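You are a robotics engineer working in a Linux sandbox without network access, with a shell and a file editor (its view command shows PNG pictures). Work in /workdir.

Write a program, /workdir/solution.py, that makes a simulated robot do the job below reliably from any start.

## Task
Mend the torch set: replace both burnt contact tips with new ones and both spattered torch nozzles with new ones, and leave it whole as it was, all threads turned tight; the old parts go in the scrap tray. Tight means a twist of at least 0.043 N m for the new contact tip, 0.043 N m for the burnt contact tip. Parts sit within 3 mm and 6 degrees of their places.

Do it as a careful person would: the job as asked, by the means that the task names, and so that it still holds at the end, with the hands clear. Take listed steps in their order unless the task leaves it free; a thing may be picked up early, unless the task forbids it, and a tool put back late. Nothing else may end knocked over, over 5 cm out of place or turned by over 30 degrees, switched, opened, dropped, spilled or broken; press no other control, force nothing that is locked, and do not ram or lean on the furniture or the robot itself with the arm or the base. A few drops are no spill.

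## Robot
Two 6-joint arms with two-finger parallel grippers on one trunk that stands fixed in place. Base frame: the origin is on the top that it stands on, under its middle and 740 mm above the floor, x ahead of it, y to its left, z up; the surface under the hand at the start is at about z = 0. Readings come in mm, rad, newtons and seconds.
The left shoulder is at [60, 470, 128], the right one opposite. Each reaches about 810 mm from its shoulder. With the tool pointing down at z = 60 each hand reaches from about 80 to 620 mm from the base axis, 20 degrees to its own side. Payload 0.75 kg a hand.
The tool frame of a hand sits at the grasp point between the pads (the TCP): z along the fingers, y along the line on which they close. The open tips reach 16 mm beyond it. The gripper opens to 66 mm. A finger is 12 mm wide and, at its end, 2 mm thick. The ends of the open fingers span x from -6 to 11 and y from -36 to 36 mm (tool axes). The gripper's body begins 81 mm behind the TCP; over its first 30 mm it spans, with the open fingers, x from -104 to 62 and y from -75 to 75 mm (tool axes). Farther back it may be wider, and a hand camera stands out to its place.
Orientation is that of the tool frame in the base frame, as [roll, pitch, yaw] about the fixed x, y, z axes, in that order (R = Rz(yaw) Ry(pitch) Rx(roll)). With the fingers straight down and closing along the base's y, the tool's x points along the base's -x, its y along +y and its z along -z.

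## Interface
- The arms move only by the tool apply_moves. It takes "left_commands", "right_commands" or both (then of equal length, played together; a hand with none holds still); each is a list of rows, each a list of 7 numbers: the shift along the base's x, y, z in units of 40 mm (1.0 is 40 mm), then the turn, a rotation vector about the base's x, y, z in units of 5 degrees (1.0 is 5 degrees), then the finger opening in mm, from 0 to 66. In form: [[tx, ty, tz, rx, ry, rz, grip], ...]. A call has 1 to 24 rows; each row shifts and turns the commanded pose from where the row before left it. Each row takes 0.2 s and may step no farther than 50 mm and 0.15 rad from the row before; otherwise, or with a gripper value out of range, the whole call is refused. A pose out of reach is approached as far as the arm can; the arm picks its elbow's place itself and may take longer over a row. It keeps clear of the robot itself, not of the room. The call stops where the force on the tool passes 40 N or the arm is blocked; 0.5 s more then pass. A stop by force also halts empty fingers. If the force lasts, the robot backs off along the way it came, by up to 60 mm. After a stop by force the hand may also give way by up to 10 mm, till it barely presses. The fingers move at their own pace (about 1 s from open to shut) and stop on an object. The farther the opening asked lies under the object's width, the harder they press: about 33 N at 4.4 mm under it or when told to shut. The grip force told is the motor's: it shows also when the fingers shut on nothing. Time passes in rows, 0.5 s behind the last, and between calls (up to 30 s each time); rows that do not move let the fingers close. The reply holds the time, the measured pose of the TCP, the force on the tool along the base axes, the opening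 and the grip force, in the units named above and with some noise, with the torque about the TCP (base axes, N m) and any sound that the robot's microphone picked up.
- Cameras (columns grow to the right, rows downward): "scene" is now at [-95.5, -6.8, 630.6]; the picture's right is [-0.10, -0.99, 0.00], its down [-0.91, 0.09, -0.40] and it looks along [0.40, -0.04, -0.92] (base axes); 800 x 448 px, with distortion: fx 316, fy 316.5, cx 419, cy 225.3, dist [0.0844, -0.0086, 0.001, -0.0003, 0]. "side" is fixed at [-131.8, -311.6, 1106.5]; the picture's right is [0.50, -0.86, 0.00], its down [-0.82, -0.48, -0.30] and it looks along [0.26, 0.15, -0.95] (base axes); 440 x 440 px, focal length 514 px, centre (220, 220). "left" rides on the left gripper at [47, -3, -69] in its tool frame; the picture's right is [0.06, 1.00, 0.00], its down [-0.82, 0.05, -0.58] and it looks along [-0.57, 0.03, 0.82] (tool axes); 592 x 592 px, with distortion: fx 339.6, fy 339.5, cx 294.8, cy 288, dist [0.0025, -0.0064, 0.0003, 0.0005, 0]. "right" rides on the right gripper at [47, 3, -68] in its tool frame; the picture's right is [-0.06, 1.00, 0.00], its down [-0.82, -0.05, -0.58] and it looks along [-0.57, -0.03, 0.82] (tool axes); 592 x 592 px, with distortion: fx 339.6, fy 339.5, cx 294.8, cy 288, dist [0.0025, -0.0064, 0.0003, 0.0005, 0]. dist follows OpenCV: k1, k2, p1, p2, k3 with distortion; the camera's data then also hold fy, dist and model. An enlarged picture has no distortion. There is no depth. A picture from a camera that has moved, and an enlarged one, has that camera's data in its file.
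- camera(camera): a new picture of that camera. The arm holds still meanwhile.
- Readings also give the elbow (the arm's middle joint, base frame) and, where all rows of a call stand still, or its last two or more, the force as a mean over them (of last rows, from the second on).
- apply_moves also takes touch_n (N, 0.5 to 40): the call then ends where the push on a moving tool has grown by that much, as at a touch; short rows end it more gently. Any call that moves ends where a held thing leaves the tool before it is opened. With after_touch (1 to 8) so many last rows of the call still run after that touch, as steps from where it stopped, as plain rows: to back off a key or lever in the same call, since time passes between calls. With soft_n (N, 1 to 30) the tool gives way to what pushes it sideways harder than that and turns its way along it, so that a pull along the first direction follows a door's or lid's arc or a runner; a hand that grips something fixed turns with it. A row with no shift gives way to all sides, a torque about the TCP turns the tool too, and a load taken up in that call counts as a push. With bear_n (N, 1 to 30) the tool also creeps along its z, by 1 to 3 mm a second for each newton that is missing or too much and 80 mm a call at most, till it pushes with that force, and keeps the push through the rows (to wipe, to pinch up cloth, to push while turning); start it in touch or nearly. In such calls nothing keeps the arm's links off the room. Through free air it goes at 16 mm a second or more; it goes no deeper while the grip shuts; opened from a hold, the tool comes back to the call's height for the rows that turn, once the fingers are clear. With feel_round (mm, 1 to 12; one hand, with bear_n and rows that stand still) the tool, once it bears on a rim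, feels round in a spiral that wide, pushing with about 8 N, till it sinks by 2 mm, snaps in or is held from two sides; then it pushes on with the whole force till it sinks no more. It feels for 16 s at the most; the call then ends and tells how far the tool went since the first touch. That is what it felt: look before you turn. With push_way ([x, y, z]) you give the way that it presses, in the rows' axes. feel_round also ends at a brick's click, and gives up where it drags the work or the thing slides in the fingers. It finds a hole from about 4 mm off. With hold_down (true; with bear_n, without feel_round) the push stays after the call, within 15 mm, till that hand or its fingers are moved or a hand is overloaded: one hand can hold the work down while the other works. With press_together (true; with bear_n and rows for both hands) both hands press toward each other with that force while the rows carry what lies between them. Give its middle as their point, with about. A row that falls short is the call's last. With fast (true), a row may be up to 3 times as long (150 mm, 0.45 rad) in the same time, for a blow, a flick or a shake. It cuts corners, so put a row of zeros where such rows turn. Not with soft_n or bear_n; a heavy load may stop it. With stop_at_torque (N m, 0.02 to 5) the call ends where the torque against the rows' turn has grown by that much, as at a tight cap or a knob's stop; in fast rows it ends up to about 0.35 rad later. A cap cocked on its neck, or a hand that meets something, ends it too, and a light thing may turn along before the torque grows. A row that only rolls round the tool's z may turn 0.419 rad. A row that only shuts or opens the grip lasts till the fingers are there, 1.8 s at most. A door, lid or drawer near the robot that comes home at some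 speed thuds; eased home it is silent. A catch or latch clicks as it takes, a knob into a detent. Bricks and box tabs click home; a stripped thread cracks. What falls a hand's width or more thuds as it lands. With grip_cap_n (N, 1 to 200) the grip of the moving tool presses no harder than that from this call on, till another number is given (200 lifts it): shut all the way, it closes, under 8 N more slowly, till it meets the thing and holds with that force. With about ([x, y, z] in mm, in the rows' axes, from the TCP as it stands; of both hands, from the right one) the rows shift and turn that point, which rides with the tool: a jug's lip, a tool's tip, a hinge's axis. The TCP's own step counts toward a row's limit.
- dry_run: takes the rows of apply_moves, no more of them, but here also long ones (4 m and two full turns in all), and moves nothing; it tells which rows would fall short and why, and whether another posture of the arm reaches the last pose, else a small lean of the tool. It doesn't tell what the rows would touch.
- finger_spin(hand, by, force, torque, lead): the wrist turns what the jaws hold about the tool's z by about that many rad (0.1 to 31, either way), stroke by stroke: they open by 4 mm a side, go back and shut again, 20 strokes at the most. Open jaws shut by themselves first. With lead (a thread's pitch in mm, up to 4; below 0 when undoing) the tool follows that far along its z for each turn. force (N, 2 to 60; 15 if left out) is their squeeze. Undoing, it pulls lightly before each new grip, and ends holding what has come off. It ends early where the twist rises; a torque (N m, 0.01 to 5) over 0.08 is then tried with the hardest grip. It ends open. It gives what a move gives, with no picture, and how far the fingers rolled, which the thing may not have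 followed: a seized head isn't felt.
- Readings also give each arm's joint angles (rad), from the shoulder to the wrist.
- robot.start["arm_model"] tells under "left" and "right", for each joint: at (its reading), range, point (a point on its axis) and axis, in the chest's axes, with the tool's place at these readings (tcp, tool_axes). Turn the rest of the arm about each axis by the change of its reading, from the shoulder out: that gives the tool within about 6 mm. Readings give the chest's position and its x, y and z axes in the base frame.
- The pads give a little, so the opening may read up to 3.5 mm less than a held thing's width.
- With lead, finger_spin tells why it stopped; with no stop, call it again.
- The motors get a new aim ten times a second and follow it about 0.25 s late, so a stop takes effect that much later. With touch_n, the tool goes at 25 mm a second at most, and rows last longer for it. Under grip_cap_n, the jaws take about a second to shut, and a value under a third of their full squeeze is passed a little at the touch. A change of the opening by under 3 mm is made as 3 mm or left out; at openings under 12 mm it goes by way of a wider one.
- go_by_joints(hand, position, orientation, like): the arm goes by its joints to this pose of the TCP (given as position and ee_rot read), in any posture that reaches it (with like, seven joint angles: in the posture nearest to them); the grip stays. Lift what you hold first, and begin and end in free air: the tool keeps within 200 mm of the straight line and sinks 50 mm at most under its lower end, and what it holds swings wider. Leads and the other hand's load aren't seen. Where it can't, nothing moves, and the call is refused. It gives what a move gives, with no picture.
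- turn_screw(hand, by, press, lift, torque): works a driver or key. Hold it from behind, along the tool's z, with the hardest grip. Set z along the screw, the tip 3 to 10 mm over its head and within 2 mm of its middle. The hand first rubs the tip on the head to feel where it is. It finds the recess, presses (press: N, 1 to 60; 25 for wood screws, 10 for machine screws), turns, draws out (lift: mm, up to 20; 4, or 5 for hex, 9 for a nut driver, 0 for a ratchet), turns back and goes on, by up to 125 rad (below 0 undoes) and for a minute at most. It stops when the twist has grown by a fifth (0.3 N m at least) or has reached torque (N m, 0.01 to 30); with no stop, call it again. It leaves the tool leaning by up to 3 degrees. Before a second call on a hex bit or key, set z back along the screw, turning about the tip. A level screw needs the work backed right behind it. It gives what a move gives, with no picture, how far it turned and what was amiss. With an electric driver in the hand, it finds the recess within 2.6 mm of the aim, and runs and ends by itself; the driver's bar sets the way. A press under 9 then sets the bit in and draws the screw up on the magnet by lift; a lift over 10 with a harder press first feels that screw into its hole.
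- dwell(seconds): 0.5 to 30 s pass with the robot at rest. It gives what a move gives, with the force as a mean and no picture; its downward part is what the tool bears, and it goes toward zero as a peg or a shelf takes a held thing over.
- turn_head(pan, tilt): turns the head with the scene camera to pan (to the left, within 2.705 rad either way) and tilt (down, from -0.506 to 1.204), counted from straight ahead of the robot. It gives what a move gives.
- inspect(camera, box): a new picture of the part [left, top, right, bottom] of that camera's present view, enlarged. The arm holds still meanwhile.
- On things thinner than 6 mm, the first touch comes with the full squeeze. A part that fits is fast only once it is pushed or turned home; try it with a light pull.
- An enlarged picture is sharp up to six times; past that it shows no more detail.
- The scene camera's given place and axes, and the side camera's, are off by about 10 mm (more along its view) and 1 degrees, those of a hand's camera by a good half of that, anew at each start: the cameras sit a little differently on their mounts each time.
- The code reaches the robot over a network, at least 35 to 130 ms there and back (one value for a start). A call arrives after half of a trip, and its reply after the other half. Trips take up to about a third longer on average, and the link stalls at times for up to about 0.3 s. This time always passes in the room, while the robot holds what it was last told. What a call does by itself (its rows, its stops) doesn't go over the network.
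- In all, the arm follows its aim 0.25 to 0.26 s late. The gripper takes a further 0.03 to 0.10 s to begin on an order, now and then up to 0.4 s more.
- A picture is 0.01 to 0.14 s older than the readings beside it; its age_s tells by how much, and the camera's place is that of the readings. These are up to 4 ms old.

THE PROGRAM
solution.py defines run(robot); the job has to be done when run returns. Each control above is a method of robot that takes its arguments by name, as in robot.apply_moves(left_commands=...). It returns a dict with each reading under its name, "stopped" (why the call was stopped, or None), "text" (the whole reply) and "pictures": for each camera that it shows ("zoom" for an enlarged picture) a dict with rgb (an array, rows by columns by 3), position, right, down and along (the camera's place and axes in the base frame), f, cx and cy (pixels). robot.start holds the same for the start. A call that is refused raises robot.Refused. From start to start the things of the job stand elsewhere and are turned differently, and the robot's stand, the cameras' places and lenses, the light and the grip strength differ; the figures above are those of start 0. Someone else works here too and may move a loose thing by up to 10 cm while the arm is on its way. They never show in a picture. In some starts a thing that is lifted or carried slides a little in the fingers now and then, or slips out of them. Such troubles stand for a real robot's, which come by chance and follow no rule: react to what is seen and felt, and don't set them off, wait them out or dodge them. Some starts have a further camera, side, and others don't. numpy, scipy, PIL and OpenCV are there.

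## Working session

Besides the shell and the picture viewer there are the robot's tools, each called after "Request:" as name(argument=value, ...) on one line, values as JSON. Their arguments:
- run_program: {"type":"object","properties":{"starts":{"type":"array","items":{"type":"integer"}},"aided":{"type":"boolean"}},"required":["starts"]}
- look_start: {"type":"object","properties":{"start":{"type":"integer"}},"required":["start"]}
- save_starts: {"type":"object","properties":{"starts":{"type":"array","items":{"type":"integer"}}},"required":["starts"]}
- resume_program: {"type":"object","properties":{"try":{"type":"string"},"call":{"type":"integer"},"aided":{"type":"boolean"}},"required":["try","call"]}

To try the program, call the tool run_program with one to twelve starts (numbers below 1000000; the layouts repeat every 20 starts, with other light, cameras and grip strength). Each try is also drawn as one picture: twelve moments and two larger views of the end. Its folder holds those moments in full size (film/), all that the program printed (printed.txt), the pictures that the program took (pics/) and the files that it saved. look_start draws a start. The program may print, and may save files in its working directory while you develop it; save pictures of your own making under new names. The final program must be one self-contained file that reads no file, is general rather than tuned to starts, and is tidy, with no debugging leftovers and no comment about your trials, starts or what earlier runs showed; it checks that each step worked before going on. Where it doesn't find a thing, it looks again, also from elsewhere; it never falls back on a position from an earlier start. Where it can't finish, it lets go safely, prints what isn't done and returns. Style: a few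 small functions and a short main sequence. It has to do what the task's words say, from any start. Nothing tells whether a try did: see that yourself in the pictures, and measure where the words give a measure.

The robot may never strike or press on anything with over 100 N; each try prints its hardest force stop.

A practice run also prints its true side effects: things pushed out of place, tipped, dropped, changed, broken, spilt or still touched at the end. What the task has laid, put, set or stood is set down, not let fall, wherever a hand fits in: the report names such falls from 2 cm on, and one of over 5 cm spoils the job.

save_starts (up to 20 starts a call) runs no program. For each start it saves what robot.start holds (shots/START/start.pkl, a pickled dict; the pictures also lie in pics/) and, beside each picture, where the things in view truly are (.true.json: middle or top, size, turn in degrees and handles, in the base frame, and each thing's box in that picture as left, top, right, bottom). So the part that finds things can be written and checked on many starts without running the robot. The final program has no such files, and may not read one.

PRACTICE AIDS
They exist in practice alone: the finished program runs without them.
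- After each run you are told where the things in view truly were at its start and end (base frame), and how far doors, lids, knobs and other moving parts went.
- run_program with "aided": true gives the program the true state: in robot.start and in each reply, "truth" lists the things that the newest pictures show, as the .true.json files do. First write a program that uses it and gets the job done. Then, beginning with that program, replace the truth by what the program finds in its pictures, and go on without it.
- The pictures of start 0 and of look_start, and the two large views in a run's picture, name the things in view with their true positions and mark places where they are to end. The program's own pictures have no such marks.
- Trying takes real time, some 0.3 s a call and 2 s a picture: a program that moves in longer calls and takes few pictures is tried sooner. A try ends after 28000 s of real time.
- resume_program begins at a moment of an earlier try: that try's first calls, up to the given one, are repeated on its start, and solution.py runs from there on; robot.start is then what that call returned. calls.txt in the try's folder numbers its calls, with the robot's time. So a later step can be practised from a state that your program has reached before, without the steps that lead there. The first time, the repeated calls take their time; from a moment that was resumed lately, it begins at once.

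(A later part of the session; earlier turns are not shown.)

Request:
run_program(starts=[8000,8001,8002,8003,8004,8005,8006,8007,8008,8009,8010,8011])

```text
start 8000: the program ran to its end; ended at 974 s after 587 calls; force stops 0; side effects: none; picture: runs/059_start8000/film.png
truly, at the start (base frame, mm): new contact tip middle [266.0, -418.0, 5.0], turned -3.0 degrees; new torch nozzle middle [65.0, -224.0, 13.0], turned 151.0 degrees; new contact tip middle [232.0, -341.0, 5.0], turned 101.0 degrees; new torch nozzle middle [220.0, -262.0, 13.0], turned -6.0 degrees; burnt contact tip middle [147.0, 15.0, 149.0], turned -90.0 degrees; burnt contact tip middle [147.0, -135.0, 149.0], turned -90.0 degrees; spattered torch nozzle middle [147.0, 15.0, 135.0], turned -90.0 degrees; spattered torch nozzle middle [147.0, -135.0, 135.0], turned -90.0 degrees; scrap tray top [24.0, 219.0, 4.0], turned -84.0 degrees; tripod work light middle [99.0, 856.0, -40.0], turned 90.0 degrees
truly, at the end (base frame, mm): new contact tip middle [147.0, -135.0, 149.0], turned -151.0 degrees; new torch nozzle middle [147.0, 15.0, 135.0], turned -55.0 degrees; new contact tip middle [147.0, 15.0, 149.0], turned -45.0 degrees; new torch nozzle middle [147.0, -135.0, 135.0], turned -144.0 degrees; burnt contact tip middle [-10.0, 170.0, 20.0], turned 15.0 degrees; burnt contact tip middle [74.0, 266.0, 20.0], turned -20.0 degrees; spattered torch nozzle middle [78.0, 178.0, 34.0], turned -116.0 degrees; spattered torch nozzle middle [31.0, 218.0, 34.0], turned -149.0 degrees; scrap tray top [24.0, 218.0, 4.0], turned -85.0 degrees; tripod work light middle [99.0, 856.0, -40.0], turned 90.0 degrees
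renew: the right arm stopped in row 7 (right hand): the held thing left the tool

start 8001: the program ran to its end; ended at 1039 s after 630 calls; force stops 0; side effects: none; picture: runs/059_start8001/film.png
truly, at the start (base frame, mm): new contact tip middle [133.0, -221.0, 5.0], turned 129.0 degrees; new torch nozzle middle [103.0, -16.0, 13.0], turned -114.0 degrees; new contact tip middle [21.0, -317.0, 5.0], turned -45.0 degrees; new torch nozzle middle [274.0, -13.0, 12.0], turned -23.0 degrees; burnt contact tip middle [197.0, 15.0, 149.0], turned -90.0 degrees; burnt contact tip middle [197.0, -135.0, 149.0], turned -90.0 degrees; spattered torch nozzle middle [197.0, 15.0, 135.0], turned -90.0 degrees; spattered torch nozzle middle [197.0, -135.0, 135.0], turned -90.0 degrees; scrap tray top [177.0, 222.0, 4.0], turned -88.0 degrees; tripod work light middle [149.0, 856.0, -40.0], turned 90.0 degrees; scrap tray middle [177.0, 222.0, 15.0], turned -88.0 degrees
truly, at the end (base frame, mm): new contact tip middle [197.0, -135.0, 149.0], turned -17.0 degrees; new torch nozzle middle [197.0, -135.0, 135.0], turned -66.0 degrees; new contact tip middle [197.0, 15.0, 149.0], turned -134.0 degrees; new torch nozzle middle [197.0, 15.0, 135.0], turned 143.0 degrees; burnt contact tip middle [184.0, 264.0, 20.0], turned 53.0 degrees; burnt contact tip middle [182.0, 219.0, 20.0], turned 73.0 degrees; spattered torch nozzle middle [138.0, 175.0, 34.0], turned -123.0 degrees; spattered torch nozzle middle [231.0, 223.0, 34.0], turned -27.0 degrees; scrap tray top [176.0, 220.0, 4.0], turned -88.0 degrees; tripod work light middle [149.0, 856.0, -40.0], turned 90.0 degrees; scrap tray middle [176.0, 220.0, 15.0], turned -88.0 degrees
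renew: the nozzle is no longer where it was

start 8002: the program ran to its end; ended at 1042 s after 617 calls; force stops 0; side effects: none; picture: runs/059_start8002/film.png
truly, at the start (base frame, mm): new contact tip middle [53.0, -249.0, 5.0], turned 101.0 degrees; new torch nozzle middle [115.0, -84.0, 13.0], turned -107.0 degrees; new contact tip middle [40.0, -73.0, 5.0], turned -140.0 degrees; new torch nozzle middle [24.0, -185.0, 13.0], turned -173.0 degrees; burnt contact tip middle [197.0, 15.0, 149.0], turned -90.0 degrees; burnt contact tip middle [197.0, -135.0, 149.0], turned -90.0 degrees; spattered torch nozzle middle [197.0, 15.0, 135.0], turned -90.0 degrees; spattered torch nozzle middle [197.0, -135.0, 135.0], turned -90.0 degrees; scrap tray top [104.0, 196.0, 4.0], turned -67.0 degrees; tripod work light middle [149.0, 856.0, -40.0], turned 90.0 degrees
truly, at the end (base frame, mm): new contact tip middle [197.0, -135.0, 149.0], turned -24.0 degrees; new torch nozzle middle [197.0, 15.0, 135.0], turned 148.0 degrees; new contact tip middle [197.0, 15.0, 149.0], turned 114.0 degrees; new torch nozzle middle [197.0, -135.0, 135.0], turned -119.0 degrees; burnt contact tip middle [67.0, 177.0, 20.0], turned 130.0 degrees; burnt contact tip middle [172.0, 175.0, 20.0], turned -22.0 degrees; spattered torch nozzle middle [84.0, 137.0, 34.0], turned -121.0 degrees; spattered torch nozzle middle [116.0, 195.0, 34.0], turned -148.0 degrees; scrap tray top [104.0, 196.0, 4.0], turned -67.0 degrees; tripod work light middle [149.0, 856.0, -40.0], turned 90.0 degrees

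start 8003: the program ran to its end; ended at 974 s after 590 calls; force stops 0; side effects: none; picture: runs/059_start8003/film.png
truly, at the start (base frame, mm): new contact tip middle [293.0, -127.0, 5.0], turned 169.0 degrees; new torch nozzle middle [83.0, 12.0, 13.0], turned -6.0 degrees; new contact tip middle [94.0, -122.0, 5.0], turned 21.0 degrees; new torch nozzle middle [237.0, -277.0, 13.0], turned 10.0 degrees; burnt contact tip middle [197.0, 65.0, 149.0], turned -90.0 degrees; burnt contact tip middle [197.0, -85.0, 149.0], turned -90.0 degrees; spattered torch nozzle middle [197.0, 65.0, 135.0], turned -90.0 degrees; spattered torch nozzle middle [197.0, -85.0, 135.0], turned -90.0 degrees; scrap tray top [116.0, 259.0, 4.0], turned -79.0 degrees; torch neck leaflet middle [438.0, 83.0, 133.0], turned -90.0 degrees; scrap tray middle [116.0, 259.0, 15.0], turned -79.0 degrees
truly, at the end (base frame, mm): new contact tip middle [197.0, 65.0, 149.0], turned -110.0 degrees; new torch nozzle middle [197.0, 65.0, 135.0], turned -170.0 degrees; new contact tip middle [197.0, -85.0, 149.0], turned -174.0 degrees; new torch nozzle middle [197.0, -85.0, 135.0], turned -144.0 degrees; burnt contact tip middle [174.0, 226.0, 20.0], turned 77.0 degrees; burnt contact tip middle [79.0, 252.0, 20.0], turned -22.0 degrees; spattered torch nozzle middle [87.0, 209.0, 34.0], turned 0.0 degrees; spattered torch nozzle middle [165.0, 267.0, 34.0], turned -149.0 degrees; scrap tray top [116.0, 259.0, 4.0], turned -79.0 degrees; scrap tray middle [116.0, 259.0, 15.0], turned -79.0 degrees; tripod work light middle [149.0, 906.0, -40.0], turned 90.0 degrees

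start 8004: the program ran to its end; ended at 958 s after 581 calls; force stops 0; side effects: none; picture: runs/059_start8004/film.png
truly, at the start (base frame, mm): new contact tip middle [231.0, -53.0, 5.0], turned 154.0 degrees; new torch nozzle middle [150.0, -246.0, 12.0], turned -85.0 degrees; new contact tip middle [35.0, -163.0, 5.0], turned 57.0 degrees; new torch nozzle middle [126.0, -220.0, 12.0], turned -57.0 degrees; burnt contact tip middle [147.0, 15.0, 149.0], turned -90.0 degrees; burnt contact tip middle [147.0, -135.0, 149.0], turned -90.0 degrees; spattered torch nozzle middle [147.0, 15.0, 135.0], turned -90.0 degrees; spattered torch nozzle middle [147.0, -135.0, 135.0], turned -90.0 degrees; scrap tray top [100.0, 203.0, 4.0], turned -63.0 degrees; torch neck leaflet middle [378.0, -167.0, 133.0], turned -95.0 degrees; tripod work light middle [99.0, 856.0, -40.0], turned 90.0 degrees
truly, at the end (base frame, mm): new contact tip middle [147.0, 15.0, 149.0], turned -130.0 degrees; new torch nozzle middle [147.0, -135.0, 135.0], turned 137.0 degrees; new contact tip middle [147.0, -135.0, 149.0], turned -176.0 degrees; new torch nozzle middle [147.0, 15.0, 135.0], turned -16.0 degrees; burnt contact tip middle [39.0, 222.0, 20.0], turned 9.0 degrees; burnt contact tip middle [78.0, 139.0, 20.0], turned 105.0 degrees; spattered torch nozzle middle [160.0, 185.0, 34.0], turned -89.0 degrees; spattered torch nozzle middle [99.0, 204.0, 34.0], turned -151.0 degrees; scrap tray top [100.0, 203.0, 4.0], turned -63.0 degrees; torch neck leaflet middle [378.0, -167.0, 133.0], turned -95.0 degrees; tripod work light middle [99.0, 856.0, -40.0], turned 90.0 degrees

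start 8005: the program ran to its end; ended at 1112 s after 646 calls; force stops 0; side effects: none; picture: runs/059_start8005/film.png
truly, at the start (base frame, mm): new contact tip middle [21.0, -193.0, 5.0], turned 165.0 degrees; new torch nozzle middle [188.0, -84.0, 22.0], turned -75.0 degrees; new contact tip middle [257.0, -277.0, 5.0], turned 17.0 degrees; new torch nozzle middle [59.0, -113.0, 13.0], turned 108.0 degrees; burnt contact tip middle [147.0, 15.0, 149.0], turned -90.0 degrees; burnt contact tip middle [147.0, -135.0, 149.0], turned -90.0 degrees; spattered torch nozzle middle [147.0, 15.0, 135.0], turned -90.0 degrees; spattered torch nozzle middle [147.0, -135.0, 135.0], turned -90.0 degrees; scrap tray top [146.0, 271.0, 4.0], turned -72.0 degrees; scrap tray middle [146.0, 271.0, 15.0], turned -72.0 degrees; tripod work light middle [99.0, 856.0, -40.0], turned 90.0 degrees
truly, at the end (base frame, mm): new contact tip middle [147.0, 15.0, 149.0], turned -17.0 degrees; new torch nozzle middle [147.0, 15.0, 135.0], turned -57.0 degrees; new contact tip middle [147.0, -135.0, 149.0], turned 153.0 degrees; new torch nozzle middle [147.0, -135.0, 135.0], turned -72.0 degrees; burnt contact tip middle [166.0, 229.0, 20.0], turned 24.0 degrees; burnt contact tip middle [210.0, 242.0, 20.0], turned 157.0 degrees; spattered torch nozzle middle [126.0, 217.0, 34.0], turned 32.0 degrees; spattered torch nozzle middle [195.0, 287.0, 34.0], turned 122.0 degrees; scrap tray top [146.0, 271.0, 4.0], turned -72.0 degrees; tripod work light middle [99.0, 856.0, -40.0], turned 90.0 degrees; scrap tray middle [146.0, 271.0, 15.0], turned -72.0 degrees
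renew: the right arm stopped in row 10 (right hand): the held thing left the tool

start 8006: the program ran to its end; ended at 1014 s after 595 calls; force stops 0; side effects: none; picture: runs/059_start8006/film.png
truly, at the start (base frame, mm): new contact tip middle [173.0, -243.0, 5.0], turned 24.0 degrees; new torch nozzle middle [222.0, -142.0, 13.0], turned 9.0 degrees; new contact tip middle [3.0, -153.0, 5.0], turned 142.0 degrees; new torch nozzle middle [241.0, -54.0, 13.0], turned 178.0 degrees; burnt contact tip middle [147.0, 15.0, 149.0], turned -90.0 degrees; burnt contact tip middle [147.0, -135.0, 149.0], turned -90.0 degrees; spattered torch nozzle middle [147.0, 15.0, 135.0], turned -90.0 degrees; spattered torch nozzle middle [147.0, -135.0, 135.0], turned -90.0 degrees; scrap tray top [120.0, 234.0, 4.0], turned -80.0 degrees; torch neck leaflet middle [415.0, -98.0, 133.0], turned -81.0 degrees; tripod work light middle [99.0, 856.0, -40.0], turned 90.0 degrees; scrap tray middle [120.0, 234.0, 15.0], turned -80.0 degrees
truly, at the end (base frame, mm): new contact tip middle [147.0, -135.0, 149.0], turned -78.0 degrees; new torch nozzle middle [147.0, 15.0, 135.0], turned 176.0 degrees; new contact tip middle [147.0, 15.0, 149.0], turned -38.0 degrees; new torch nozzle middle [147.0, -135.0, 135.0], turned -43.0 degrees; burnt contact tip middle [83.0, 224.0, 20.0], turned 8.0 degrees; burnt contact tip middle [87.0, 182.0, 20.0], turned 57.0 degrees; spattered torch nozzle middle [131.0, 188.0, 34.0], turned -89.0 degrees; spattered torch nozzle middle [171.0, 242.0, 34.0], turned -120.0 degrees; scrap tray top [120.0, 234.0, 4.0], turned -80.0 degrees; scrap tray middle [120.0, 234.0, 15.0], turned -80.0 degrees; tripod work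 light middle [99.0, 856.0, -40.0], turned 90.0 degrees
renew: the right arm stopped in row 7 (right hand): the held thing left the tool

start 8007: the program ran to its end; ended at 1004 s after 593 calls; force stops 0; side effects: none; picture: runs/059_start8007/film.png
truly, at the start (base frame, mm): new contact tip middle [107.0, -135.0, 5.0], turned -86.0 degrees; new torch nozzle middle [40.0, -166.0, 13.0], turned 66.0 degrees; new contact tip middle [31.0, -299.0, 5.0], turned -2.0 degrees; new torch nozzle middle [32.0, -237.0, 13.0], turned -161.0 degrees; burnt contact tip middle [197.0, 65.0, 149.0], turned -90.0 degrees; burnt contact tip middle [197.0, -85.0, 149.0], turned -90.0 degrees; spattered torch nozzle middle [197.0, 65.0, 135.0], turned -90.0 degrees; spattered torch nozzle middle [197.0, -85.0, 135.0], turned -90.0 degrees; scrap tray top [141.0, 252.0, 4.0], turned -80.0 degrees; scrap tray middle [141.0, 252.0, 15.0], turned -80.0 degrees
truly, at the end (base frame, mm): new contact tip middle [197.0, -85.0, 149.0], turned -55.0 degrees; new torch nozzle middle [197.0, -85.0, 135.0], turned -64.0 degrees; new contact tip middle [197.0, 65.0, 149.0], turned -166.0 degrees; new torch nozzle middle [197.0, 65.0, 135.0], turned 128.0 degrees; burnt contact tip middle [153.0, 205.0, 20.0], turned 6.0 degrees; burnt contact tip middle [100.0, 241.0, 20.0], turned 98.0 degrees; spattered torch nozzle middle [112.0, 199.0, 34.0], turned -121.0 degrees; spattered torch nozzle middle [188.0, 261.0, 34.0], turned -153.0 degrees; scrap tray top [141.0, 251.0, 4.0], turned -80.0 degrees; scrap tray middle [141.0, 251.0, 15.0], turned -80.0 degrees; tripod work light middle [149.0, 906.0, -40.0], turned 90.0 degrees

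start 8008: the program ran to its end; ended at 989 s after 583 calls; force stops 0; side effects: none; picture: runs/059_start8008/film.png
truly, at the start (base frame, mm): new contact tip middle [259.0, -353.0, 5.0], turned 22.0 degrees; new torch nozzle middle [75.0, -234.0, 13.0], turned 89.0 degrees; new contact tip middle [98.0, -179.0, 5.0], turned -86.0 degrees; new torch nozzle middle [253.0, -392.0, 13.0], turned 164.0 degrees; burnt contact tip middle [197.0, 15.0, 149.0], turned -90.0 degrees; spattered torch nozzle middle [197.0, 15.0, 135.0], turned -90.0 degrees; spattered torch nozzle middle [197.0, -135.0, 135.0], turned -90.0 degrees; scrap tray top [176.0, 237.0, 4.0], turned -60.0 degrees; torch neck leaflet middle [469.0, -80.0, 133.0], turned -81.0 degrees; tripod work light middle [149.0, 856.0, -40.0], turned 90.0 degrees; scrap tray middle [176.0, 237.0, 15.0], turned -60.0 degrees
truly, at the end (base frame, mm): new contact tip middle [197.0, 15.0, 149.0], turned -31.0 degrees; new torch nozzle middle [197.0, -135.0, 135.0], turned -77.0 degrees; new contact tip middle [197.0, -135.0, 149.0], turned 178.0 degrees; new torch nozzle middle [197.0, 15.0, 135.0], turned 134.0 degrees; burnt contact tip middle [184.0, 239.0, 20.0], turned 130.0 degrees; burnt contact tip middle [145.0, 218.0, 20.0], turned 10.0 degrees; spattered torch nozzle middle [168.0, 177.0, 34.0], turned 0.0 degrees; spattered torch nozzle middle [223.0, 261.0, 34.0], turned -117.0 degrees; scrap tray top [176.0, 237.0, 4.0], turned -60.0 degrees; tripod work light middle [149.0, 856.0, -40.0], turned 90.0 degrees; scrap tray middle [176.0, 237.0, 15.0], turned -60.0 degrees

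start 8009: the program ran to its end; ended at 992 s after 607 calls; force stops 0; side effects: none; picture: runs/059_start8009/film.png
truly, at the start (base frame, mm): new contact tip middle [252.0, -215.0, 5.0], turned 119.0 degrees; new torch nozzle middle [93.0, -136.0, 13.0], turned -180.0 degrees; new contact tip middle [117.0, -78.0, 5.0], turned -180.0 degrees; new torch nozzle middle [52.0, -255.0, 13.0], turned -124.0 degrees; burnt contact tip middle [197.0, 65.0, 149.0], turned -90.0 degrees; burnt contact tip middle [197.0, -85.0, 149.0], turned -90.0 degrees; spattered torch nozzle middle [197.0, 65.0, 135.0], turned -90.0 degrees; spattered torch nozzle middle [197.0, -85.0, 135.0], turned -90.0 degrees; scrap tray top [162.0, 258.0, 4.0], turned -81.0 degrees; torch neck leaflet middle [441.0, -105.0, 133.0], turned -103.0 degrees; scrap tray middle [162.0, 258.0, 15.0], turned -81.0 degrees
truly, at the end (base frame, mm): new contact tip middle [197.0, -85.0, 149.0], turned 119.0 degrees; new torch nozzle middle [197.0, 65.0, 135.0], turned 174.0 degrees; new contact tip middle [197.0, 65.0, 149.0], turned -117.0 degrees; new torch nozzle middle [197.0, -85.0, 135.0], turned -39.0 degrees; burnt contact tip middle [207.0, 313.0, 20.0], turned 15.0 degrees; burnt contact tip middle [132.0, 206.0, 20.0], turned 94.0 degrees; spattered torch nozzle middle [220.0, 223.0, 34.0], turned -90.0 degrees; spattered torch nozzle middle [171.0, 259.0, 34.0], turned -149.0 degrees; scrap tray top [162.0, 258.0, 4.0], turned -81.0 degrees; scrap tray middle [162.0, 258.0, 15.0], turned -81.0 degrees; tripod work light middle [149.0, 906.0, -40.0], turned 90.0 degrees

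start 8010: the program ran to its end; ended at 1018 s after 613 calls; force stops 0; side effects: none; picture: runs/059_start8010/film.png
truly, at the start (base frame, mm): new contact tip middle [277.0, -208.0, 5.0], turned 136.0 degrees; new torch nozzle middle [48.0, -102.0, 13.0], turned 86.0 degrees; new contact tip middle [315.0, -75.0, 5.0], turned -60.0 degrees; new torch nozzle middle [211.0, 26.0, 23.0], turned 88.0 degrees; burnt contact tip middle [197.0, 115.0, 149.0], turned -90.0 degrees; burnt contact tip middle [197.0, -35.0, 149.0], turned -90.0 degrees; spattered torch nozzle middle [197.0, 115.0, 135.0], turned -90.0 degrees; spattered torch nozzle middle [197.0, -35.0, 135.0], turned -90.0 degrees; scrap tray top [118.0, 263.0, 4.0], turned -61.0 degrees; torch neck leaflet middle [442.0, -22.0, 133.0], turned -90.0 degrees; scrap tray middle [118.0, 263.0, 15.0], turned -61.0 degrees
truly, at the end (base frame, mm): new contact tip middle [197.0, -35.0, 149.0], turned 53.0 degrees; new torch nozzle middle [197.0, -35.0, 135.0], turned -63.0 degrees; new contact tip middle [197.0, 115.0, 149.0], turned -45.0 degrees; new torch nozzle middle [197.0, 115.0, 135.0], turned 43.0 degrees; burnt contact tip middle [150.0, 228.0, 20.0], turned 5.0 degrees; burnt contact tip middle [189.0, 249.0, 20.0], turned 159.0 degrees; spattered torch nozzle middle [109.0, 204.0, 34.0], turned -30.0 degrees; spattered torch nozzle middle [167.0, 289.0, 34.0], turned 1.0 degrees; scrap tray top [118.0, 263.0, 4.0], turned -61.0 degrees; scrap tray middle [118.0, 263.0, 15.0], turned -61.0 degrees
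renew: the contact tip is no longer where it was

start 8011: the program ran to its end; ended at 954 s after 586 calls; force stops 0; side effects: none; picture: runs/059_start8011/film.png
truly, at the start (base frame, mm): new contact tip middle [242.0, -313.0, 5.0], turned -175.0 degrees; new torch nozzle middle [25.0, -323.0, 13.0], turned 142.0 degrees; new contact tip middle [69.0, -115.0, 5.0], turned -13.0 degrees; new torch nozzle middle [122.0, -124.0, 13.0], turned -110.0 degrees; burnt contact tip middle [197.0, 65.0, 149.0], turned -90.0 degrees; spattered torch nozzle middle [197.0, 65.0, 135.0], turned -90.0 degrees; spattered torch nozzle middle [197.0, -85.0, 135.0], turned -90.0 degrees; scrap tray top [234.0, 306.0, 4.0], turned -109.0 degrees; scrap tray middle [234.0, 306.0, 15.0], turned -109.0 degrees; torch neck leaflet middle [433.0, -60.0, 133.0], turned -105.0 degrees; tripod work light middle [149.0, 906.0, -40.0], turned 90.0 degrees
truly, at the end (base frame, mm): new contact tip middle [197.0, -85.0, 149.0], turned 163.0 degrees; new torch nozzle middle [197.0, 65.0, 135.0], turned -78.0 degrees; new contact tip middle [197.0, 65.0, 149.0], turned 152.0 degrees; new torch nozzle middle [197.0, -85.0, 135.0], turned -147.0 degrees; burnt contact tip middle [296.0, 339.0, 20.0], turned 85.0 degrees; burnt contact tip middle [257.0, 353.0, 20.0], turned 5.0 degrees; spattered torch nozzle middle [226.0, 269.0, 34.0], turned 30.0 degrees; spattered torch nozzle middle [284.0, 294.0, 34.0], turned -122.0 degrees; scrap tray top [234.0, 306.0, 4.0], turned -109.0 degrees; scrap tray middle [234.0, 306.0, 15.0], turned -109.0 degrees; tripod work light middle [149.0, 906.0, -40.0], turned 90.0 degrees
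```

Request:
run_program(starts=[8012,8013,8014,8015,8016,8017,8018,8019,8020,8021,8022,8023])

```text
start 8012: the program ran to its end; ended at 1073 s after 620 calls; force stops 0; side effects: none; picture: runs/060_start8012/film.png
truly, at the start (base frame, mm): new contact tip middle [100.0, -97.0, 5.0], turned -87.0 degrees; new torch nozzle middle [39.0, -224.0, 13.0], turned 15.0 degrees; new contact tip middle [247.0, -170.0, 5.0], turned -21.0 degrees; new torch nozzle middle [190.0, -192.0, 20.0], turned 124.0 degrees; burnt contact tip middle [197.0, 65.0, 149.0], turned -90.0 degrees; burnt contact tip middle [197.0, -85.0, 149.0], turned -90.0 degrees; spattered torch nozzle middle [197.0, 65.0, 135.0], turned -90.0 degrees; spattered torch nozzle middle [197.0, -85.0, 135.0], turned -90.0 degrees; scrap tray top [134.0, 228.0, 4.0], turned -64.0 degrees; torch neck leaflet middle [423.0, -50.0, 133.0], turned -84.0 degrees; scrap tray middle [134.0, 228.0, 15.0], turned -64.0 degrees
truly, at the end (base frame, mm): new contact tip middle [197.0, 65.0, 149.0], turned -148.0 degrees; new torch nozzle middle [197.0, -85.0, 135.0], turned -163.0 degrees; new contact tip middle [197.0, -85.0, 149.0], turned -62.0 degrees; new torch nozzle middle [197.0, 65.0, 135.0], turned -169.0 degrees; burnt contact tip middle [99.0, 210.0, 20.0], turned 138.0 degrees; burnt contact tip middle [198.0, 209.0, 20.0], turned 3.0 degrees; spattered torch nozzle middle [119.0, 171.0, 34.0], turned -120.0 degrees; spattered torch nozzle middle [140.0, 229.0, 34.0], turned -120.0 degrees; scrap tray top [134.0, 228.0, 4.0], turned -64.0 degrees; scrap tray middle [134.0, 228.0, 15.0], turned -64.0 degrees; tripod work light middle [149.0, 906.0, -40.0], turned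 90.0 degrees

start 8013: the program ran to its end; ended at 1029 s after 614 calls; force stops 0; side effects: none; picture: runs/060_start8013/film.png
truly, at the start (base frame, mm): new contact tip middle [32.0, -85.0, 5.0], turned -130.0 degrees; new torch nozzle middle [115.0, -2.0, 13.0], turned -163.0 degrees; new contact tip middle [104.0, -116.0, 5.0], turned 22.0 degrees; new torch nozzle middle [244.0, -253.0, 13.0], turned 81.0 degrees; burnt contact tip middle [197.0, 65.0, 149.0], turned -90.0 degrees; burnt contact tip middle [197.0, -85.0, 149.0], turned -90.0 degrees; spattered torch nozzle middle [197.0, 65.0, 135.0], turned -90.0 degrees; spattered torch nozzle middle [197.0, -85.0, 135.0], turned -90.0 degrees; scrap tray top [243.0, 282.0, 4.0], turned -117.0 degrees; torch neck leaflet middle [507.0, -42.0, 133.0], turned -91.0 degrees; scrap tray middle [243.0, 282.0, 15.0], turned -117.0 degrees
truly, at the end (base frame, mm): new contact tip middle [197.0, 65.0, 149.0], turned -94.0 degrees; new torch nozzle middle [197.0, -85.0, 135.0], turned -37.0 degrees; new contact tip middle [197.0, -85.0, 149.0], turned -89.0 degrees; new torch nozzle middle [197.0, 65.0, 135.0], turned -132.0 degrees; burnt contact tip middle [186.0, 265.0, 20.0], turned 159.0 degrees; burnt contact tip middle [248.0, 286.0, 20.0], turned 39.0 degrees; spattered torch nozzle middle [269.0, 224.0, 34.0], turned -91.0 degrees; spattered torch nozzle middle [310.0, 302.0, 34.0], turned -123.0 degrees; scrap tray top [243.0, 282.0, 4.0], turned -117.0 degrees; scrap tray middle [243.0, 282.0, 15.0], turned -117.0 degrees; tripod work light middle [149.0, 906.0, -40.0], turned 90.0 degrees

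start 8014: the program ran to its end; ended at 1157 s after 704 calls; force stops 0; side effects: none; picture: runs/060_start8014/film.png
truly, at the start (base frame, mm): new contact tip middle [79.0, 23.0, 5.0], turned -30.0 degrees; new torch nozzle middle [183.0, -78.0, 23.0], turned -31.0 degrees; new contact tip middle [18.0, -235.0, 5.0], turned -176.0 degrees; new torch nozzle middle [83.0, -317.0, 27.0], turned 129.0 degrees; burnt contact tip middle [147.0, 15.0, 149.0], turned -90.0 degrees; burnt contact tip middle [147.0, -135.0, 149.0], turned -90.0 degrees; spattered torch nozzle middle [147.0, 15.0, 135.0], turned -90.0 degrees; spattered torch nozzle middle [147.0, -135.0, 135.0], turned -90.0 degrees; scrap tray top [144.0, 269.0, 4.0], turned -70.0 degrees; scrap tray middle [144.0, 269.0, 15.0], turned -70.0 degrees; tripod work light middle [99.0, 856.0, -40.0], turned 90.0 degrees
truly, at the end (base frame, mm): new contact tip middle [147.0, 15.0, 149.0], turned 67.0 degrees; new torch nozzle middle [147.0, 15.0, 135.0], turned -31.0 degrees; new contact tip middle [147.0, -135.0, 149.0], turned -106.0 degrees; new torch nozzle middle [147.0, -135.0, 135.0], turned -83.0 degrees; burnt contact tip middle [207.0, 245.0, 20.0], turned 13.0 degrees; burnt contact tip middle [105.0, 255.0, 20.0], turned 131.0 degrees; spattered torch nozzle middle [123.0, 212.0, 34.0], turned 31.0 degrees; spattered torch nozzle middle [193.0, 284.0, 34.0], turned 121.0 degrees; scrap tray top [144.0, 269.0, 4.0], turned -70.0 degrees; scrap tray middle [144.0, 269.0, 15.0], turned -70.0 degrees; tripod work light middle [99.0, 856.0, -40.0], turned 90.0 degrees
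renew: the right arm stopped in row 6 (right hand): the held thing left the tool
renew: the right hand does not get to the nozzle

start 8015: the program ran to its end; ended at 1028 s after 633 calls; force stops 0; side effects: none; picture: runs/060_start8015/film.png
truly, at the start (base frame, mm): new contact tip middle [142.0, 44.0, 5.0], turned 131.0 degrees; new torch nozzle middle [225.0, -194.0, 13.0], turned 62.0 degrees; new contact tip middle [58.0, -305.0, 5.0], turned -167.0 degrees; new torch nozzle middle [248.0, -372.0, 13.0], turned -46.0 degrees; burnt contact tip middle [197.0, 65.0, 149.0], turned -90.0 degrees; burnt contact tip middle [197.0, -85.0, 149.0], turned -90.0 degrees; spattered torch nozzle middle [197.0, 65.0, 135.0], turned -90.0 degrees; spattered torch nozzle middle [197.0, -85.0, 135.0], turned -90.0 degrees; scrap tray top [109.0, 251.0, 4.0], turned -97.0 degrees; torch neck leaflet middle [374.0, -10.0, 133.0], turned -85.0 degrees; scrap tray middle [109.0, 251.0, 15.0], turned -97.0 degrees
truly, at the end (base frame, mm): new contact tip middle [197.0, 65.0, 149.0], turned 154.0 degrees; new torch nozzle middle [197.0, -85.0, 135.0], turned -118.0 degrees; new contact tip middle [197.0, -85.0, 149.0], turned -65.0 degrees; new torch nozzle middle [197.0, 65.0, 135.0], turned -110.0 degrees; burnt contact tip middle [150.0, 199.0, 20.0], turned 159.0 degrees; burnt contact tip middle [61.0, 209.0, 20.0], turned 71.0 degrees; spattered torch nozzle middle [104.0, 203.0, 34.0], turned -3.0 degrees; spattered torch nozzle middle [154.0, 241.0, 34.0], turned -146.0 degrees; scrap tray top [110.0, 250.0, 4.0], turned -97.0 degrees; scrap tray middle [110.0, 250.0, 15.0], turned -97.0 degrees; tripod work light middle [149.0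, 906.0, -40.0], turned 90.0 degrees

start 8016: the program ran to its end; ended at 1056 s after 631 calls; force stops 0; side effects: none; picture: runs/060_start8016/film.png
truly, at the start (base frame, mm): new contact tip middle [216.0, -358.0, 5.0], turned -51.0 degrees; new torch nozzle middle [9.0, -96.0, 13.0], turned 101.0 degrees; new contact tip middle [48.0, -82.0, 5.0], turned 136.0 degrees; new torch nozzle middle [115.0, -136.0, 22.0], turned 114.0 degrees; burnt contact tip middle [147.0, 15.0, 149.0], turned -90.0 degrees; burnt contact tip middle [147.0, -135.0, 149.0], turned -90.0 degrees; spattered torch nozzle middle [147.0, 15.0, 135.0], turned -90.0 degrees; spattered torch nozzle middle [147.0, -135.0, 135.0], turned -90.0 degrees; scrap tray top [25.0, 247.0, 4.0], turned -85.0 degrees; torch neck leaflet middle [394.0, -161.0, 133.0], turned -75.0 degrees; tripod work light middle [99.0, 856.0, -40.0], turned 90.0 degrees
truly, at the end (base frame, mm): new contact tip middle [147.0, -135.0, 149.0], turned 170.0 degrees; new torch nozzle middle [147.0, 15.0, 135.0], turned -35.0 degrees; new contact tip middle [147.0, 15.0, 149.0], turned -44.0 degrees; new torch nozzle middle [147.0, -135.0, 135.0], turned -55.0 degrees; burnt contact tip middle [-14.0, 194.0, 20.0], turned -23.0 degrees; burnt contact tip middle [69.0, 252.0, 20.0], turned 97.0 degrees; spattered torch nozzle middle [32.0, 200.0, 34.0], turned -117.0 degrees; spattered torch nozzle middle [-21.0, 241.0, 34.0], turned -178.0 degrees; scrap tray top [25.0, 246.0, 4.0], turned -85.0 degrees; torch neck leaflet middle [394.0, -161.0, 133.0], turned -75.0 degrees; tripod work light middle [99.0, 856.0, -40.0], turned 90.0 degrees

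start 8017: the program ran to its end; ended at 1187 s after 707 calls; force stops 0; side effects: none; picture: runs/060_start8017/film.png
truly, at the start (base frame, mm): new contact tip middle [66.0, -136.0, 5.0], turned 166.0 degrees; new torch nozzle middle [161.0, -86.0, 23.0], turned -73.0 degrees; new contact tip middle [36.0, -212.0, 5.0], turned 82.0 degrees; new torch nozzle middle [87.0, -70.0, 17.0], turned -123.0 degrees; burnt contact tip middle [147.0, 15.0, 149.0], turned -90.0 degrees; burnt contact tip middle [147.0, -135.0, 149.0], turned -90.0 degrees; spattered torch nozzle middle [147.0, 15.0, 135.0], turned -90.0 degrees; spattered torch nozzle middle [147.0, -135.0, 135.0], turned -90.0 degrees; scrap tray top [139.0, 227.0, 4.0], turned -128.0 degrees; torch neck leaflet middle [418.0, 37.0, 133.0], turned -99.0 degrees; tripod work light middle [99.0, 856.0, -40.0], turned 90.0 degrees; scrap tray middle [139.0, 227.0, 15.0], turned -128.0 degrees
truly, at the end (base frame, mm): new contact tip middle [147.0, 15.0, 149.0], turned 125.0 degrees; new torch nozzle middle [147.0, 15.0, 135.0], turned 71.0 degrees; new contact tip middle [147.0, -135.0, 149.0], turned -40.0 degrees; new torch nozzle middle [147.0, -135.0, 135.0], turned -50.0 degrees; burnt contact tip middle [116.0, 194.0, 20.0], turned 48.0 degrees; burnt contact tip middle [153.0, 167.0, 20.0], turned 127.0 degrees; spattered torch nozzle middle [140.0, 232.0, 34.0], turned 31.0 degrees; spattered torch nozzle middle [207.0, 238.0, 34.0], turned -28.0 degrees; scrap tray top [139.0, 227.0, 4.0], turned -128.0 degrees; scrap tray middle [139.0, 227.0, 15.0], turned -128.0 degrees; tripod work light middle [99.0, 856.0, -40.0], turned 90.0 degrees
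renew: the contact tip does not go on the neck

start 8018: the program ran to its end; ended at 1016 s after 586 calls; force stops 0; side effects: none; picture: runs/060_start8018/film.png
truly, at the start (base frame, mm): new contact tip middle [58.0, -144.0, 5.0], turned -147.0 degrees; new torch nozzle middle [219.0, -172.0, 12.0], turned -154.0 degrees; new contact tip middle [244.0, -226.0, 5.0], turned 163.0 degrees; new torch nozzle middle [178.0, -9.0, 23.0], turned 179.0 degrees; burnt contact tip middle [197.0, 65.0, 149.0], turned -90.0 degrees; burnt contact tip middle [197.0, -85.0, 149.0], turned -90.0 degrees; spattered torch nozzle middle [197.0, 65.0, 135.0], turned -90.0 degrees; spattered torch nozzle middle [197.0, -85.0, 135.0], turned -90.0 degrees; scrap tray top [118.0, 243.0, 4.0], turned -59.0 degrees; torch neck leaflet middle [448.0, -78.0, 133.0], turned -101.0 degrees; scrap tray middle [118.0, 243.0, 15.0], turned -59.0 degrees
truly, at the end (base frame, mm): new contact tip middle [197.0, -85.0, 149.0], turned -179.0 degrees; new torch nozzle middle [197.0, -85.0, 135.0], turned -135.0 degrees; new contact tip middle [197.0, 65.0, 149.0], turned -125.0 degrees; new torch nozzle middle [197.0, 65.0, 135.0], turned 53.0 degrees; burnt contact tip middle [161.0, 268.0, 20.0], turned 22.0 degrees; burnt contact tip middle [184.0, 230.0, 20.0], turned 41.0 degrees; spattered torch nozzle middle [109.0, 184.0, 34.0], turned -124.0 degrees; spattered torch nozzle middle [123.0, 244.0, 34.0], turned -30.0 degrees; scrap tray top [118.0, 243.0, 4.0], turned -59.0 degrees; scrap tray middle [118.0, 243.0, 15.0], turned -59.0 degrees; tripod work light middle [149.0, 906.0, -40.0], turned 90.0 degrees

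start 8019: the program ran to its end; ended at 1133 s after 683 calls; force stops 0; side effects: none; picture: runs/060_start8019/film.png
truly, at the start (base frame, mm): new contact tip middle [206.0, -350.0, 5.0], turned 17.0 degrees; new torch nozzle middle [142.0, -58.0, 23.0], turned -50.0 degrees; new contact tip middle [165.0, -197.0, 5.0], turned -91.0 degrees; new torch nozzle middle [122.0, -170.0, 23.0], turned -2.0 degrees; burnt contact tip middle [147.0, 15.0, 149.0], turned -90.0 degrees; burnt contact tip middle [147.0, -135.0, 149.0], turned -90.0 degrees; spattered torch nozzle middle [147.0, 15.0, 135.0], turned -90.0 degrees; spattered torch nozzle middle [147.0, -135.0, 135.0], turned -90.0 degrees; scrap tray top [106.0, 256.0, 4.0], turned -79.0 degrees; scrap tray middle [106.0, 256.0, 15.0], turned -79.0 degrees; tripod work light middle [99.0, 856.0, -40.0], turned 90.0 degrees
truly, at the end (base frame, mm): new contact tip middle [147.0, -135.0, 149.0], turned 172.0 degrees; new torch nozzle middle [147.0, -135.0, 135.0], turned -57.0 degrees; new contact tip middle [147.0, 15.0, 149.0], turned -80.0 degrees; new torch nozzle middle [147.0, 15.0, 135.0], turned -145.0 degrees; burnt contact tip middle [116.0, 258.0, 20.0], turned 162.0 degrees; burnt contact tip middle [72.0, 249.0, 20.0], turned 96.0 degrees; spattered torch nozzle middle [79.0, 207.0, 34.0], turned -118.0 degrees; spattered torch nozzle middle [159.0, 269.0, 34.0], turned 123.0 degrees; scrap tray top [106.0, 256.0, 4.0], turned -79.0 degrees; tripod work light middle [99.0, 856.0, -40.0], turned 90.0 degrees; scrap tray middle [106.0, 256.0, 15.0], turned -79.0 degrees
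renew: the contact tip has slipped out of the right hand

start 8020: the program ran to its end; ended at 1021 s after 584 calls; force stops 0; side effects: none; picture: runs/060_start8020/film.png
truly, at the start (base frame, mm): new contact tip middle [266.0, -418.0, 5.0], turned -3.0 degrees; new torch nozzle middle [65.0, -224.0, 13.0], turned 151.0 degrees; new contact tip middle [232.0, -341.0, 5.0], turned 101.0 degrees; new torch nozzle middle [220.0, -262.0, 13.0], turned -6.0 degrees; burnt contact tip middle [147.0, 15.0, 149.0], turned -90.0 degrees; burnt contact tip middle [147.0, -135.0, 149.0], turned -90.0 degrees; spattered torch nozzle middle [147.0, 15.0, 135.0], turned -90.0 degrees; spattered torch nozzle middle [147.0, -135.0, 135.0], turned -90.0 degrees; scrap tray top [24.0, 219.0, 4.0], turned -84.0 degrees; tripod work light middle [99.0, 856.0, -40.0], turned 90.0 degrees
truly, at the end (base frame, mm): new contact tip middle [147.0, -135.0, 149.0], turned -176.0 degrees; new torch nozzle middle [147.0, 15.0, 135.0], turned -33.0 degrees; new contact tip middle [147.0, 15.0, 149.0], turned -59.0 degrees; new torch nozzle middle [147.0, -135.0, 135.0], turned -143.0 degrees; burnt contact tip middle [-19.0, 262.0, 20.0], turned -25.0 degrees; burnt contact tip middle [81.0, 178.0, 20.0], turned 10.0 degrees; spattered torch nozzle middle [-13.0, 170.0, 34.0], turned -113.0 degrees; spattered torch nozzle middle [31.0, 219.0, 34.0], turned -149.0 degrees; scrap tray top [24.0, 219.0, 4.0], turned -84.0 degrees; tripod work light middle [99.0, 856.0, -40.0], turned 90.0 degrees

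start 8021: the program ran to its end; ended at 984 s after 614 calls; force stops 0; side effects: none; picture: runs/060_start8021/film.png
truly, at the start (base frame, mm): new contact tip middle [133.0, -221.0, 5.0], turned 129.0 degrees; new torch nozzle middle [103.0, -16.0, 13.0], turned -115.0 degrees; new contact tip middle [21.0, -317.0, 5.0], turned -45.0 degrees; new torch nozzle middle [274.0, -13.0, 12.0], turned -23.0 degrees; burnt contact tip middle [197.0, 15.0, 149.0], turned -90.0 degrees; burnt contact tip middle [197.0, -135.0, 149.0], turned -90.0 degrees; spattered torch nozzle middle [197.0, 15.0, 135.0], turned -90.0 degrees; spattered torch nozzle middle [197.0, -135.0, 135.0], turned -90.0 degrees; scrap tray top [177.0, 222.0, 4.0], turned -88.0 degrees; torch neck leaflet middle [424.0, 66.0, 133.0], turned -85.0 degrees; tripod work light middle [149.0, 856.0, -40.0], turned 90.0 degrees; scrap tray middle [177.0, 222.0, 15.0], turned -88.0 degrees
truly, at the end (base frame, mm): new contact tip middle [197.0, -135.0, 149.0], turned -22.0 degrees; new torch nozzle middle [197.0, -135.0, 135.0], turned -83.0 degrees; new contact tip middle [197.0, 15.0, 149.0], turned -142.0 degrees; new torch nozzle middle [197.0, 15.0, 135.0], turned -162.0 degrees; burnt contact tip middle [185.0, 223.0, 20.0], turned 163.0 degrees; burnt contact tip middle [139.0, 221.0, 20.0], turned 7.0 degrees; spattered torch nozzle middle [137.0, 172.0, 34.0], turned -120.0 degrees; spattered torch nozzle middle [231.0, 225.0, 34.0], turned -27.0 degrees; scrap tray top [177.0, 222.0, 4.0], turned -88.0 degrees; tripod work light middle [149.0, 856.0, -40.0], turned 90.0 degrees; scrap tray middle [177.0, 222.0, 15.0], turned -88.0 degrees

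start 8022: the program ran to its end; ended at 974 s after 595 calls; force stops 0; side effects: none; picture: runs/060_start8022/film.png
truly, at the start (base frame, mm): new contact tip middle [53.0, -249.0, 5.0], turned 101.0 degrees; new torch nozzle middle [115.0, -84.0, 13.0], turned -107.0 degrees; new contact tip middle [40.0, -73.0, 5.0], turned -140.0 degrees; new torch nozzle middle [24.0, -185.0, 13.0], turned -173.0 degrees; burnt contact tip middle [197.0, 15.0, 149.0], turned -90.0 degrees; burnt contact tip middle [197.0, -135.0, 149.0], turned -90.0 degrees; spattered torch nozzle middle [197.0, 15.0, 135.0], turned -90.0 degrees; spattered torch nozzle middle [197.0, -135.0, 135.0], turned -90.0 degrees; scrap tray top [104.0, 196.0, 4.0], turned -67.0 degrees; tripod work light middle [149.0, 856.0, -40.0], turned 90.0 degrees
truly, at the end (base frame, mm): new contact tip middle [197.0, -135.0, 149.0], turned -24.0 degrees; new torch nozzle middle [197.0, 15.0, 135.0], turned -96.0 degrees; new contact tip middle [197.0, 15.0, 149.0], turned 150.0 degrees; new torch nozzle middle [197.0, -135.0, 135.0], turned -120.0 degrees; burnt contact tip middle [68.0, 182.0, 20.0], turned 132.0 degrees; burnt contact tip middle [173.0, 173.0, 20.0], turned 7.0 degrees; spattered torch nozzle middle [87.0, 139.0, 34.0], turned -120.0 degrees; spattered torch nozzle middle [112.0, 196.0, 34.0], turned -147.0 degrees; scrap tray top [104.0, 196.0, 4.0], turned -67.0 degrees; tripod work light middle [149.0, 856.0, -40.0], turned 90.0 degrees

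start 8023: the program ran to its end; ended at 1014 s after 601 calls; force stops 0; side effects: none; picture: runs/060_start8023/film.png
truly, at the start (base frame, mm): new contact tip middle [293.0, -127.0, 5.0], turned 169.0 degrees; new torch nozzle middle [83.0, 12.0, 13.0], turned -6.0 degrees; new contact tip middle [94.0, -122.0, 5.0], turned 21.0 degrees; new torch nozzle middle [237.0, -277.0, 13.0], turned 10.0 degrees; burnt contact tip middle [197.0, 65.0, 149.0], turned -90.0 degrees; burnt contact tip middle [197.0, -85.0, 149.0], turned -90.0 degrees; spattered torch nozzle middle [197.0, 65.0, 135.0], turned -90.0 degrees; spattered torch nozzle middle [197.0, -85.0, 135.0], turned -90.0 degrees; scrap tray top [117.0, 259.0, 4.0], turned -79.0 degrees; torch neck leaflet middle [438.0, 83.0, 133.0], turned -90.0 degrees; scrap tray middle [117.0, 259.0, 15.0], turned -79.0 degrees
truly, at the end (base frame, mm): new contact tip middle [197.0, 65.0, 149.0], turned -28.0 degrees; new torch nozzle middle [197.0, 65.0, 135.0], turned -173.0 degrees; new contact tip middle [197.0, -85.0, 149.0], turned -90.0 degrees; new torch nozzle middle [197.0, -85.0, 135.0], turned -145.0 degrees; burnt contact tip middle [122.0, 259.0, 20.0], turned -170.0 degrees; burnt contact tip middle [77.0, 248.0, 20.0], turned 96.0 degrees; spattered torch nozzle middle [86.0, 205.0, 34.0], turned -122.0 degrees; spattered torch nozzle middle [165.0, 266.0, 34.0], turned -150.0 degrees; scrap tray top [117.0, 259.0, 4.0], turned -79.0 degrees; scrap tray middle [117.0, 259.0, 15.0], turned -79.0 degrees; tripod work light middle [149.0, 906.0, -40.0], turned 90.0 degrees
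renew: the contact tip is no longer where it was
```

View /workdir/runs/059_start8005/film.png

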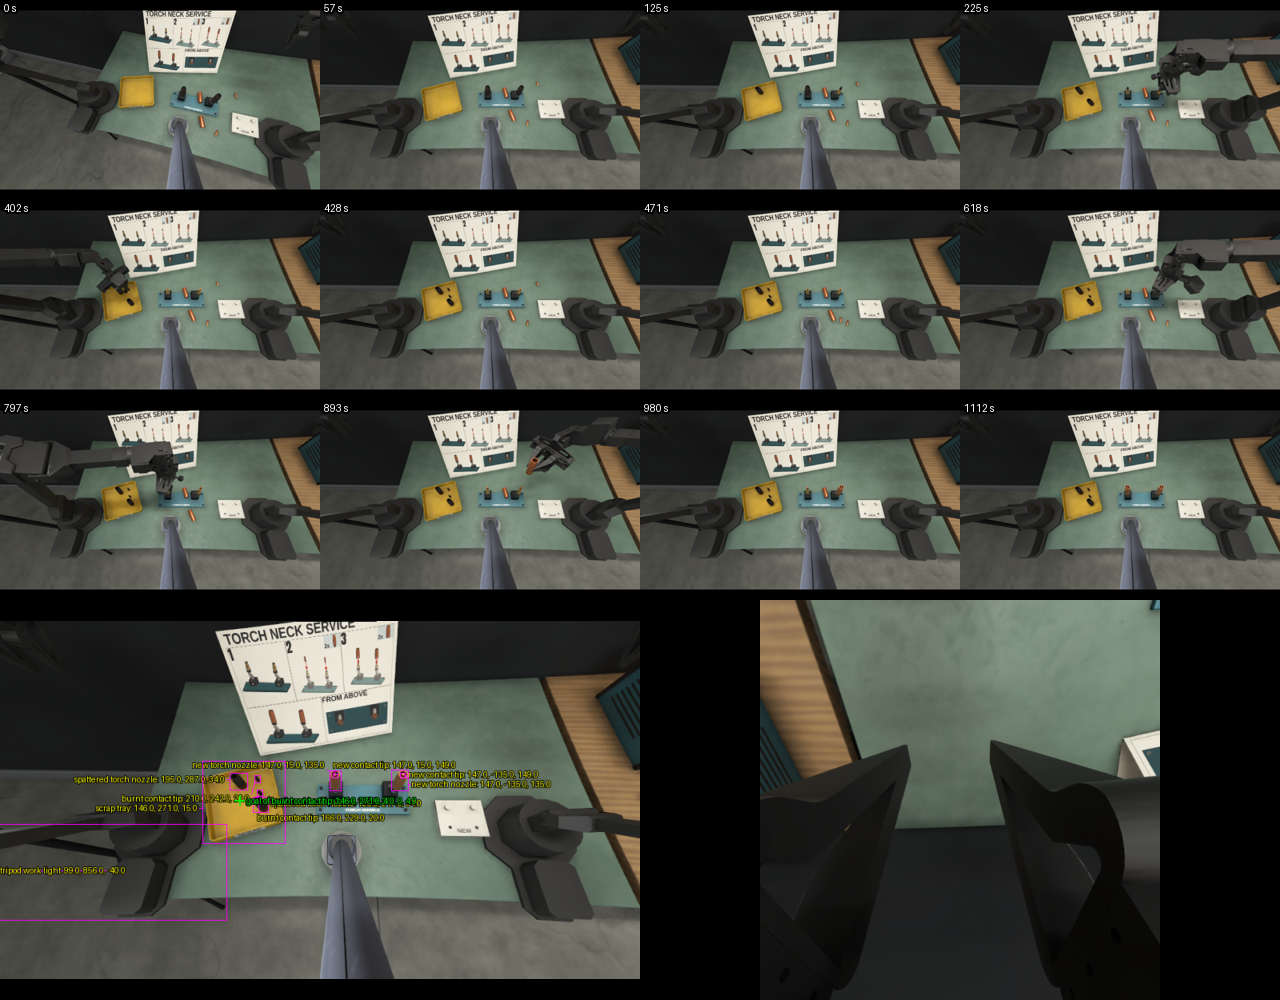

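```bash
cd /workdir/runs; ls 060_start8017; for d in 059_start80* 060_start80*; do if [ -s $d/printed.txt ]; then echo "== $d: $(cat $d/printed.txt | tr '\n' '|')"; fi; done; head -5 060_start8017/calls.txt | cut -c1-300; grep -il "thud\|crack" 059_start80*/calls.txt 060_start80*/calls.txt
```

```text
calls.txt
film
film.png
pics
printed.txt
solution.py
== 059_start8000: renew: the right arm stopped in row 7 (right hand): the held thing left the tool|
== 059_start8001: renew: the nozzle is no longer where it was|
== 059_start8005: renew: the right arm stopped in row 10 (right hand): the held thing left the tool|
== 059_start8006: renew: the right arm stopped in row 7 (right hand): the held thing left the tool|
== 059_start8010: renew: the contact tip is no longer where it was|
== 060_start8014: renew: the right arm stopped in row 6 (right hand): the held thing left the tool|renew: the right hand does not get to the nozzle|
== 060_start8017: renew: the contact tip does not go on the neck|
== 060_start8019: renew: the contact tip has slipped out of the right hand|
== 060_start8023: renew: the contact tip is no longer where it was|
1 1.9 s apply_moves
2 2.8 s go_by_joints
3 4.2 s apply_moves
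4 5.4 s turn_head
5 5.5 s camera
```

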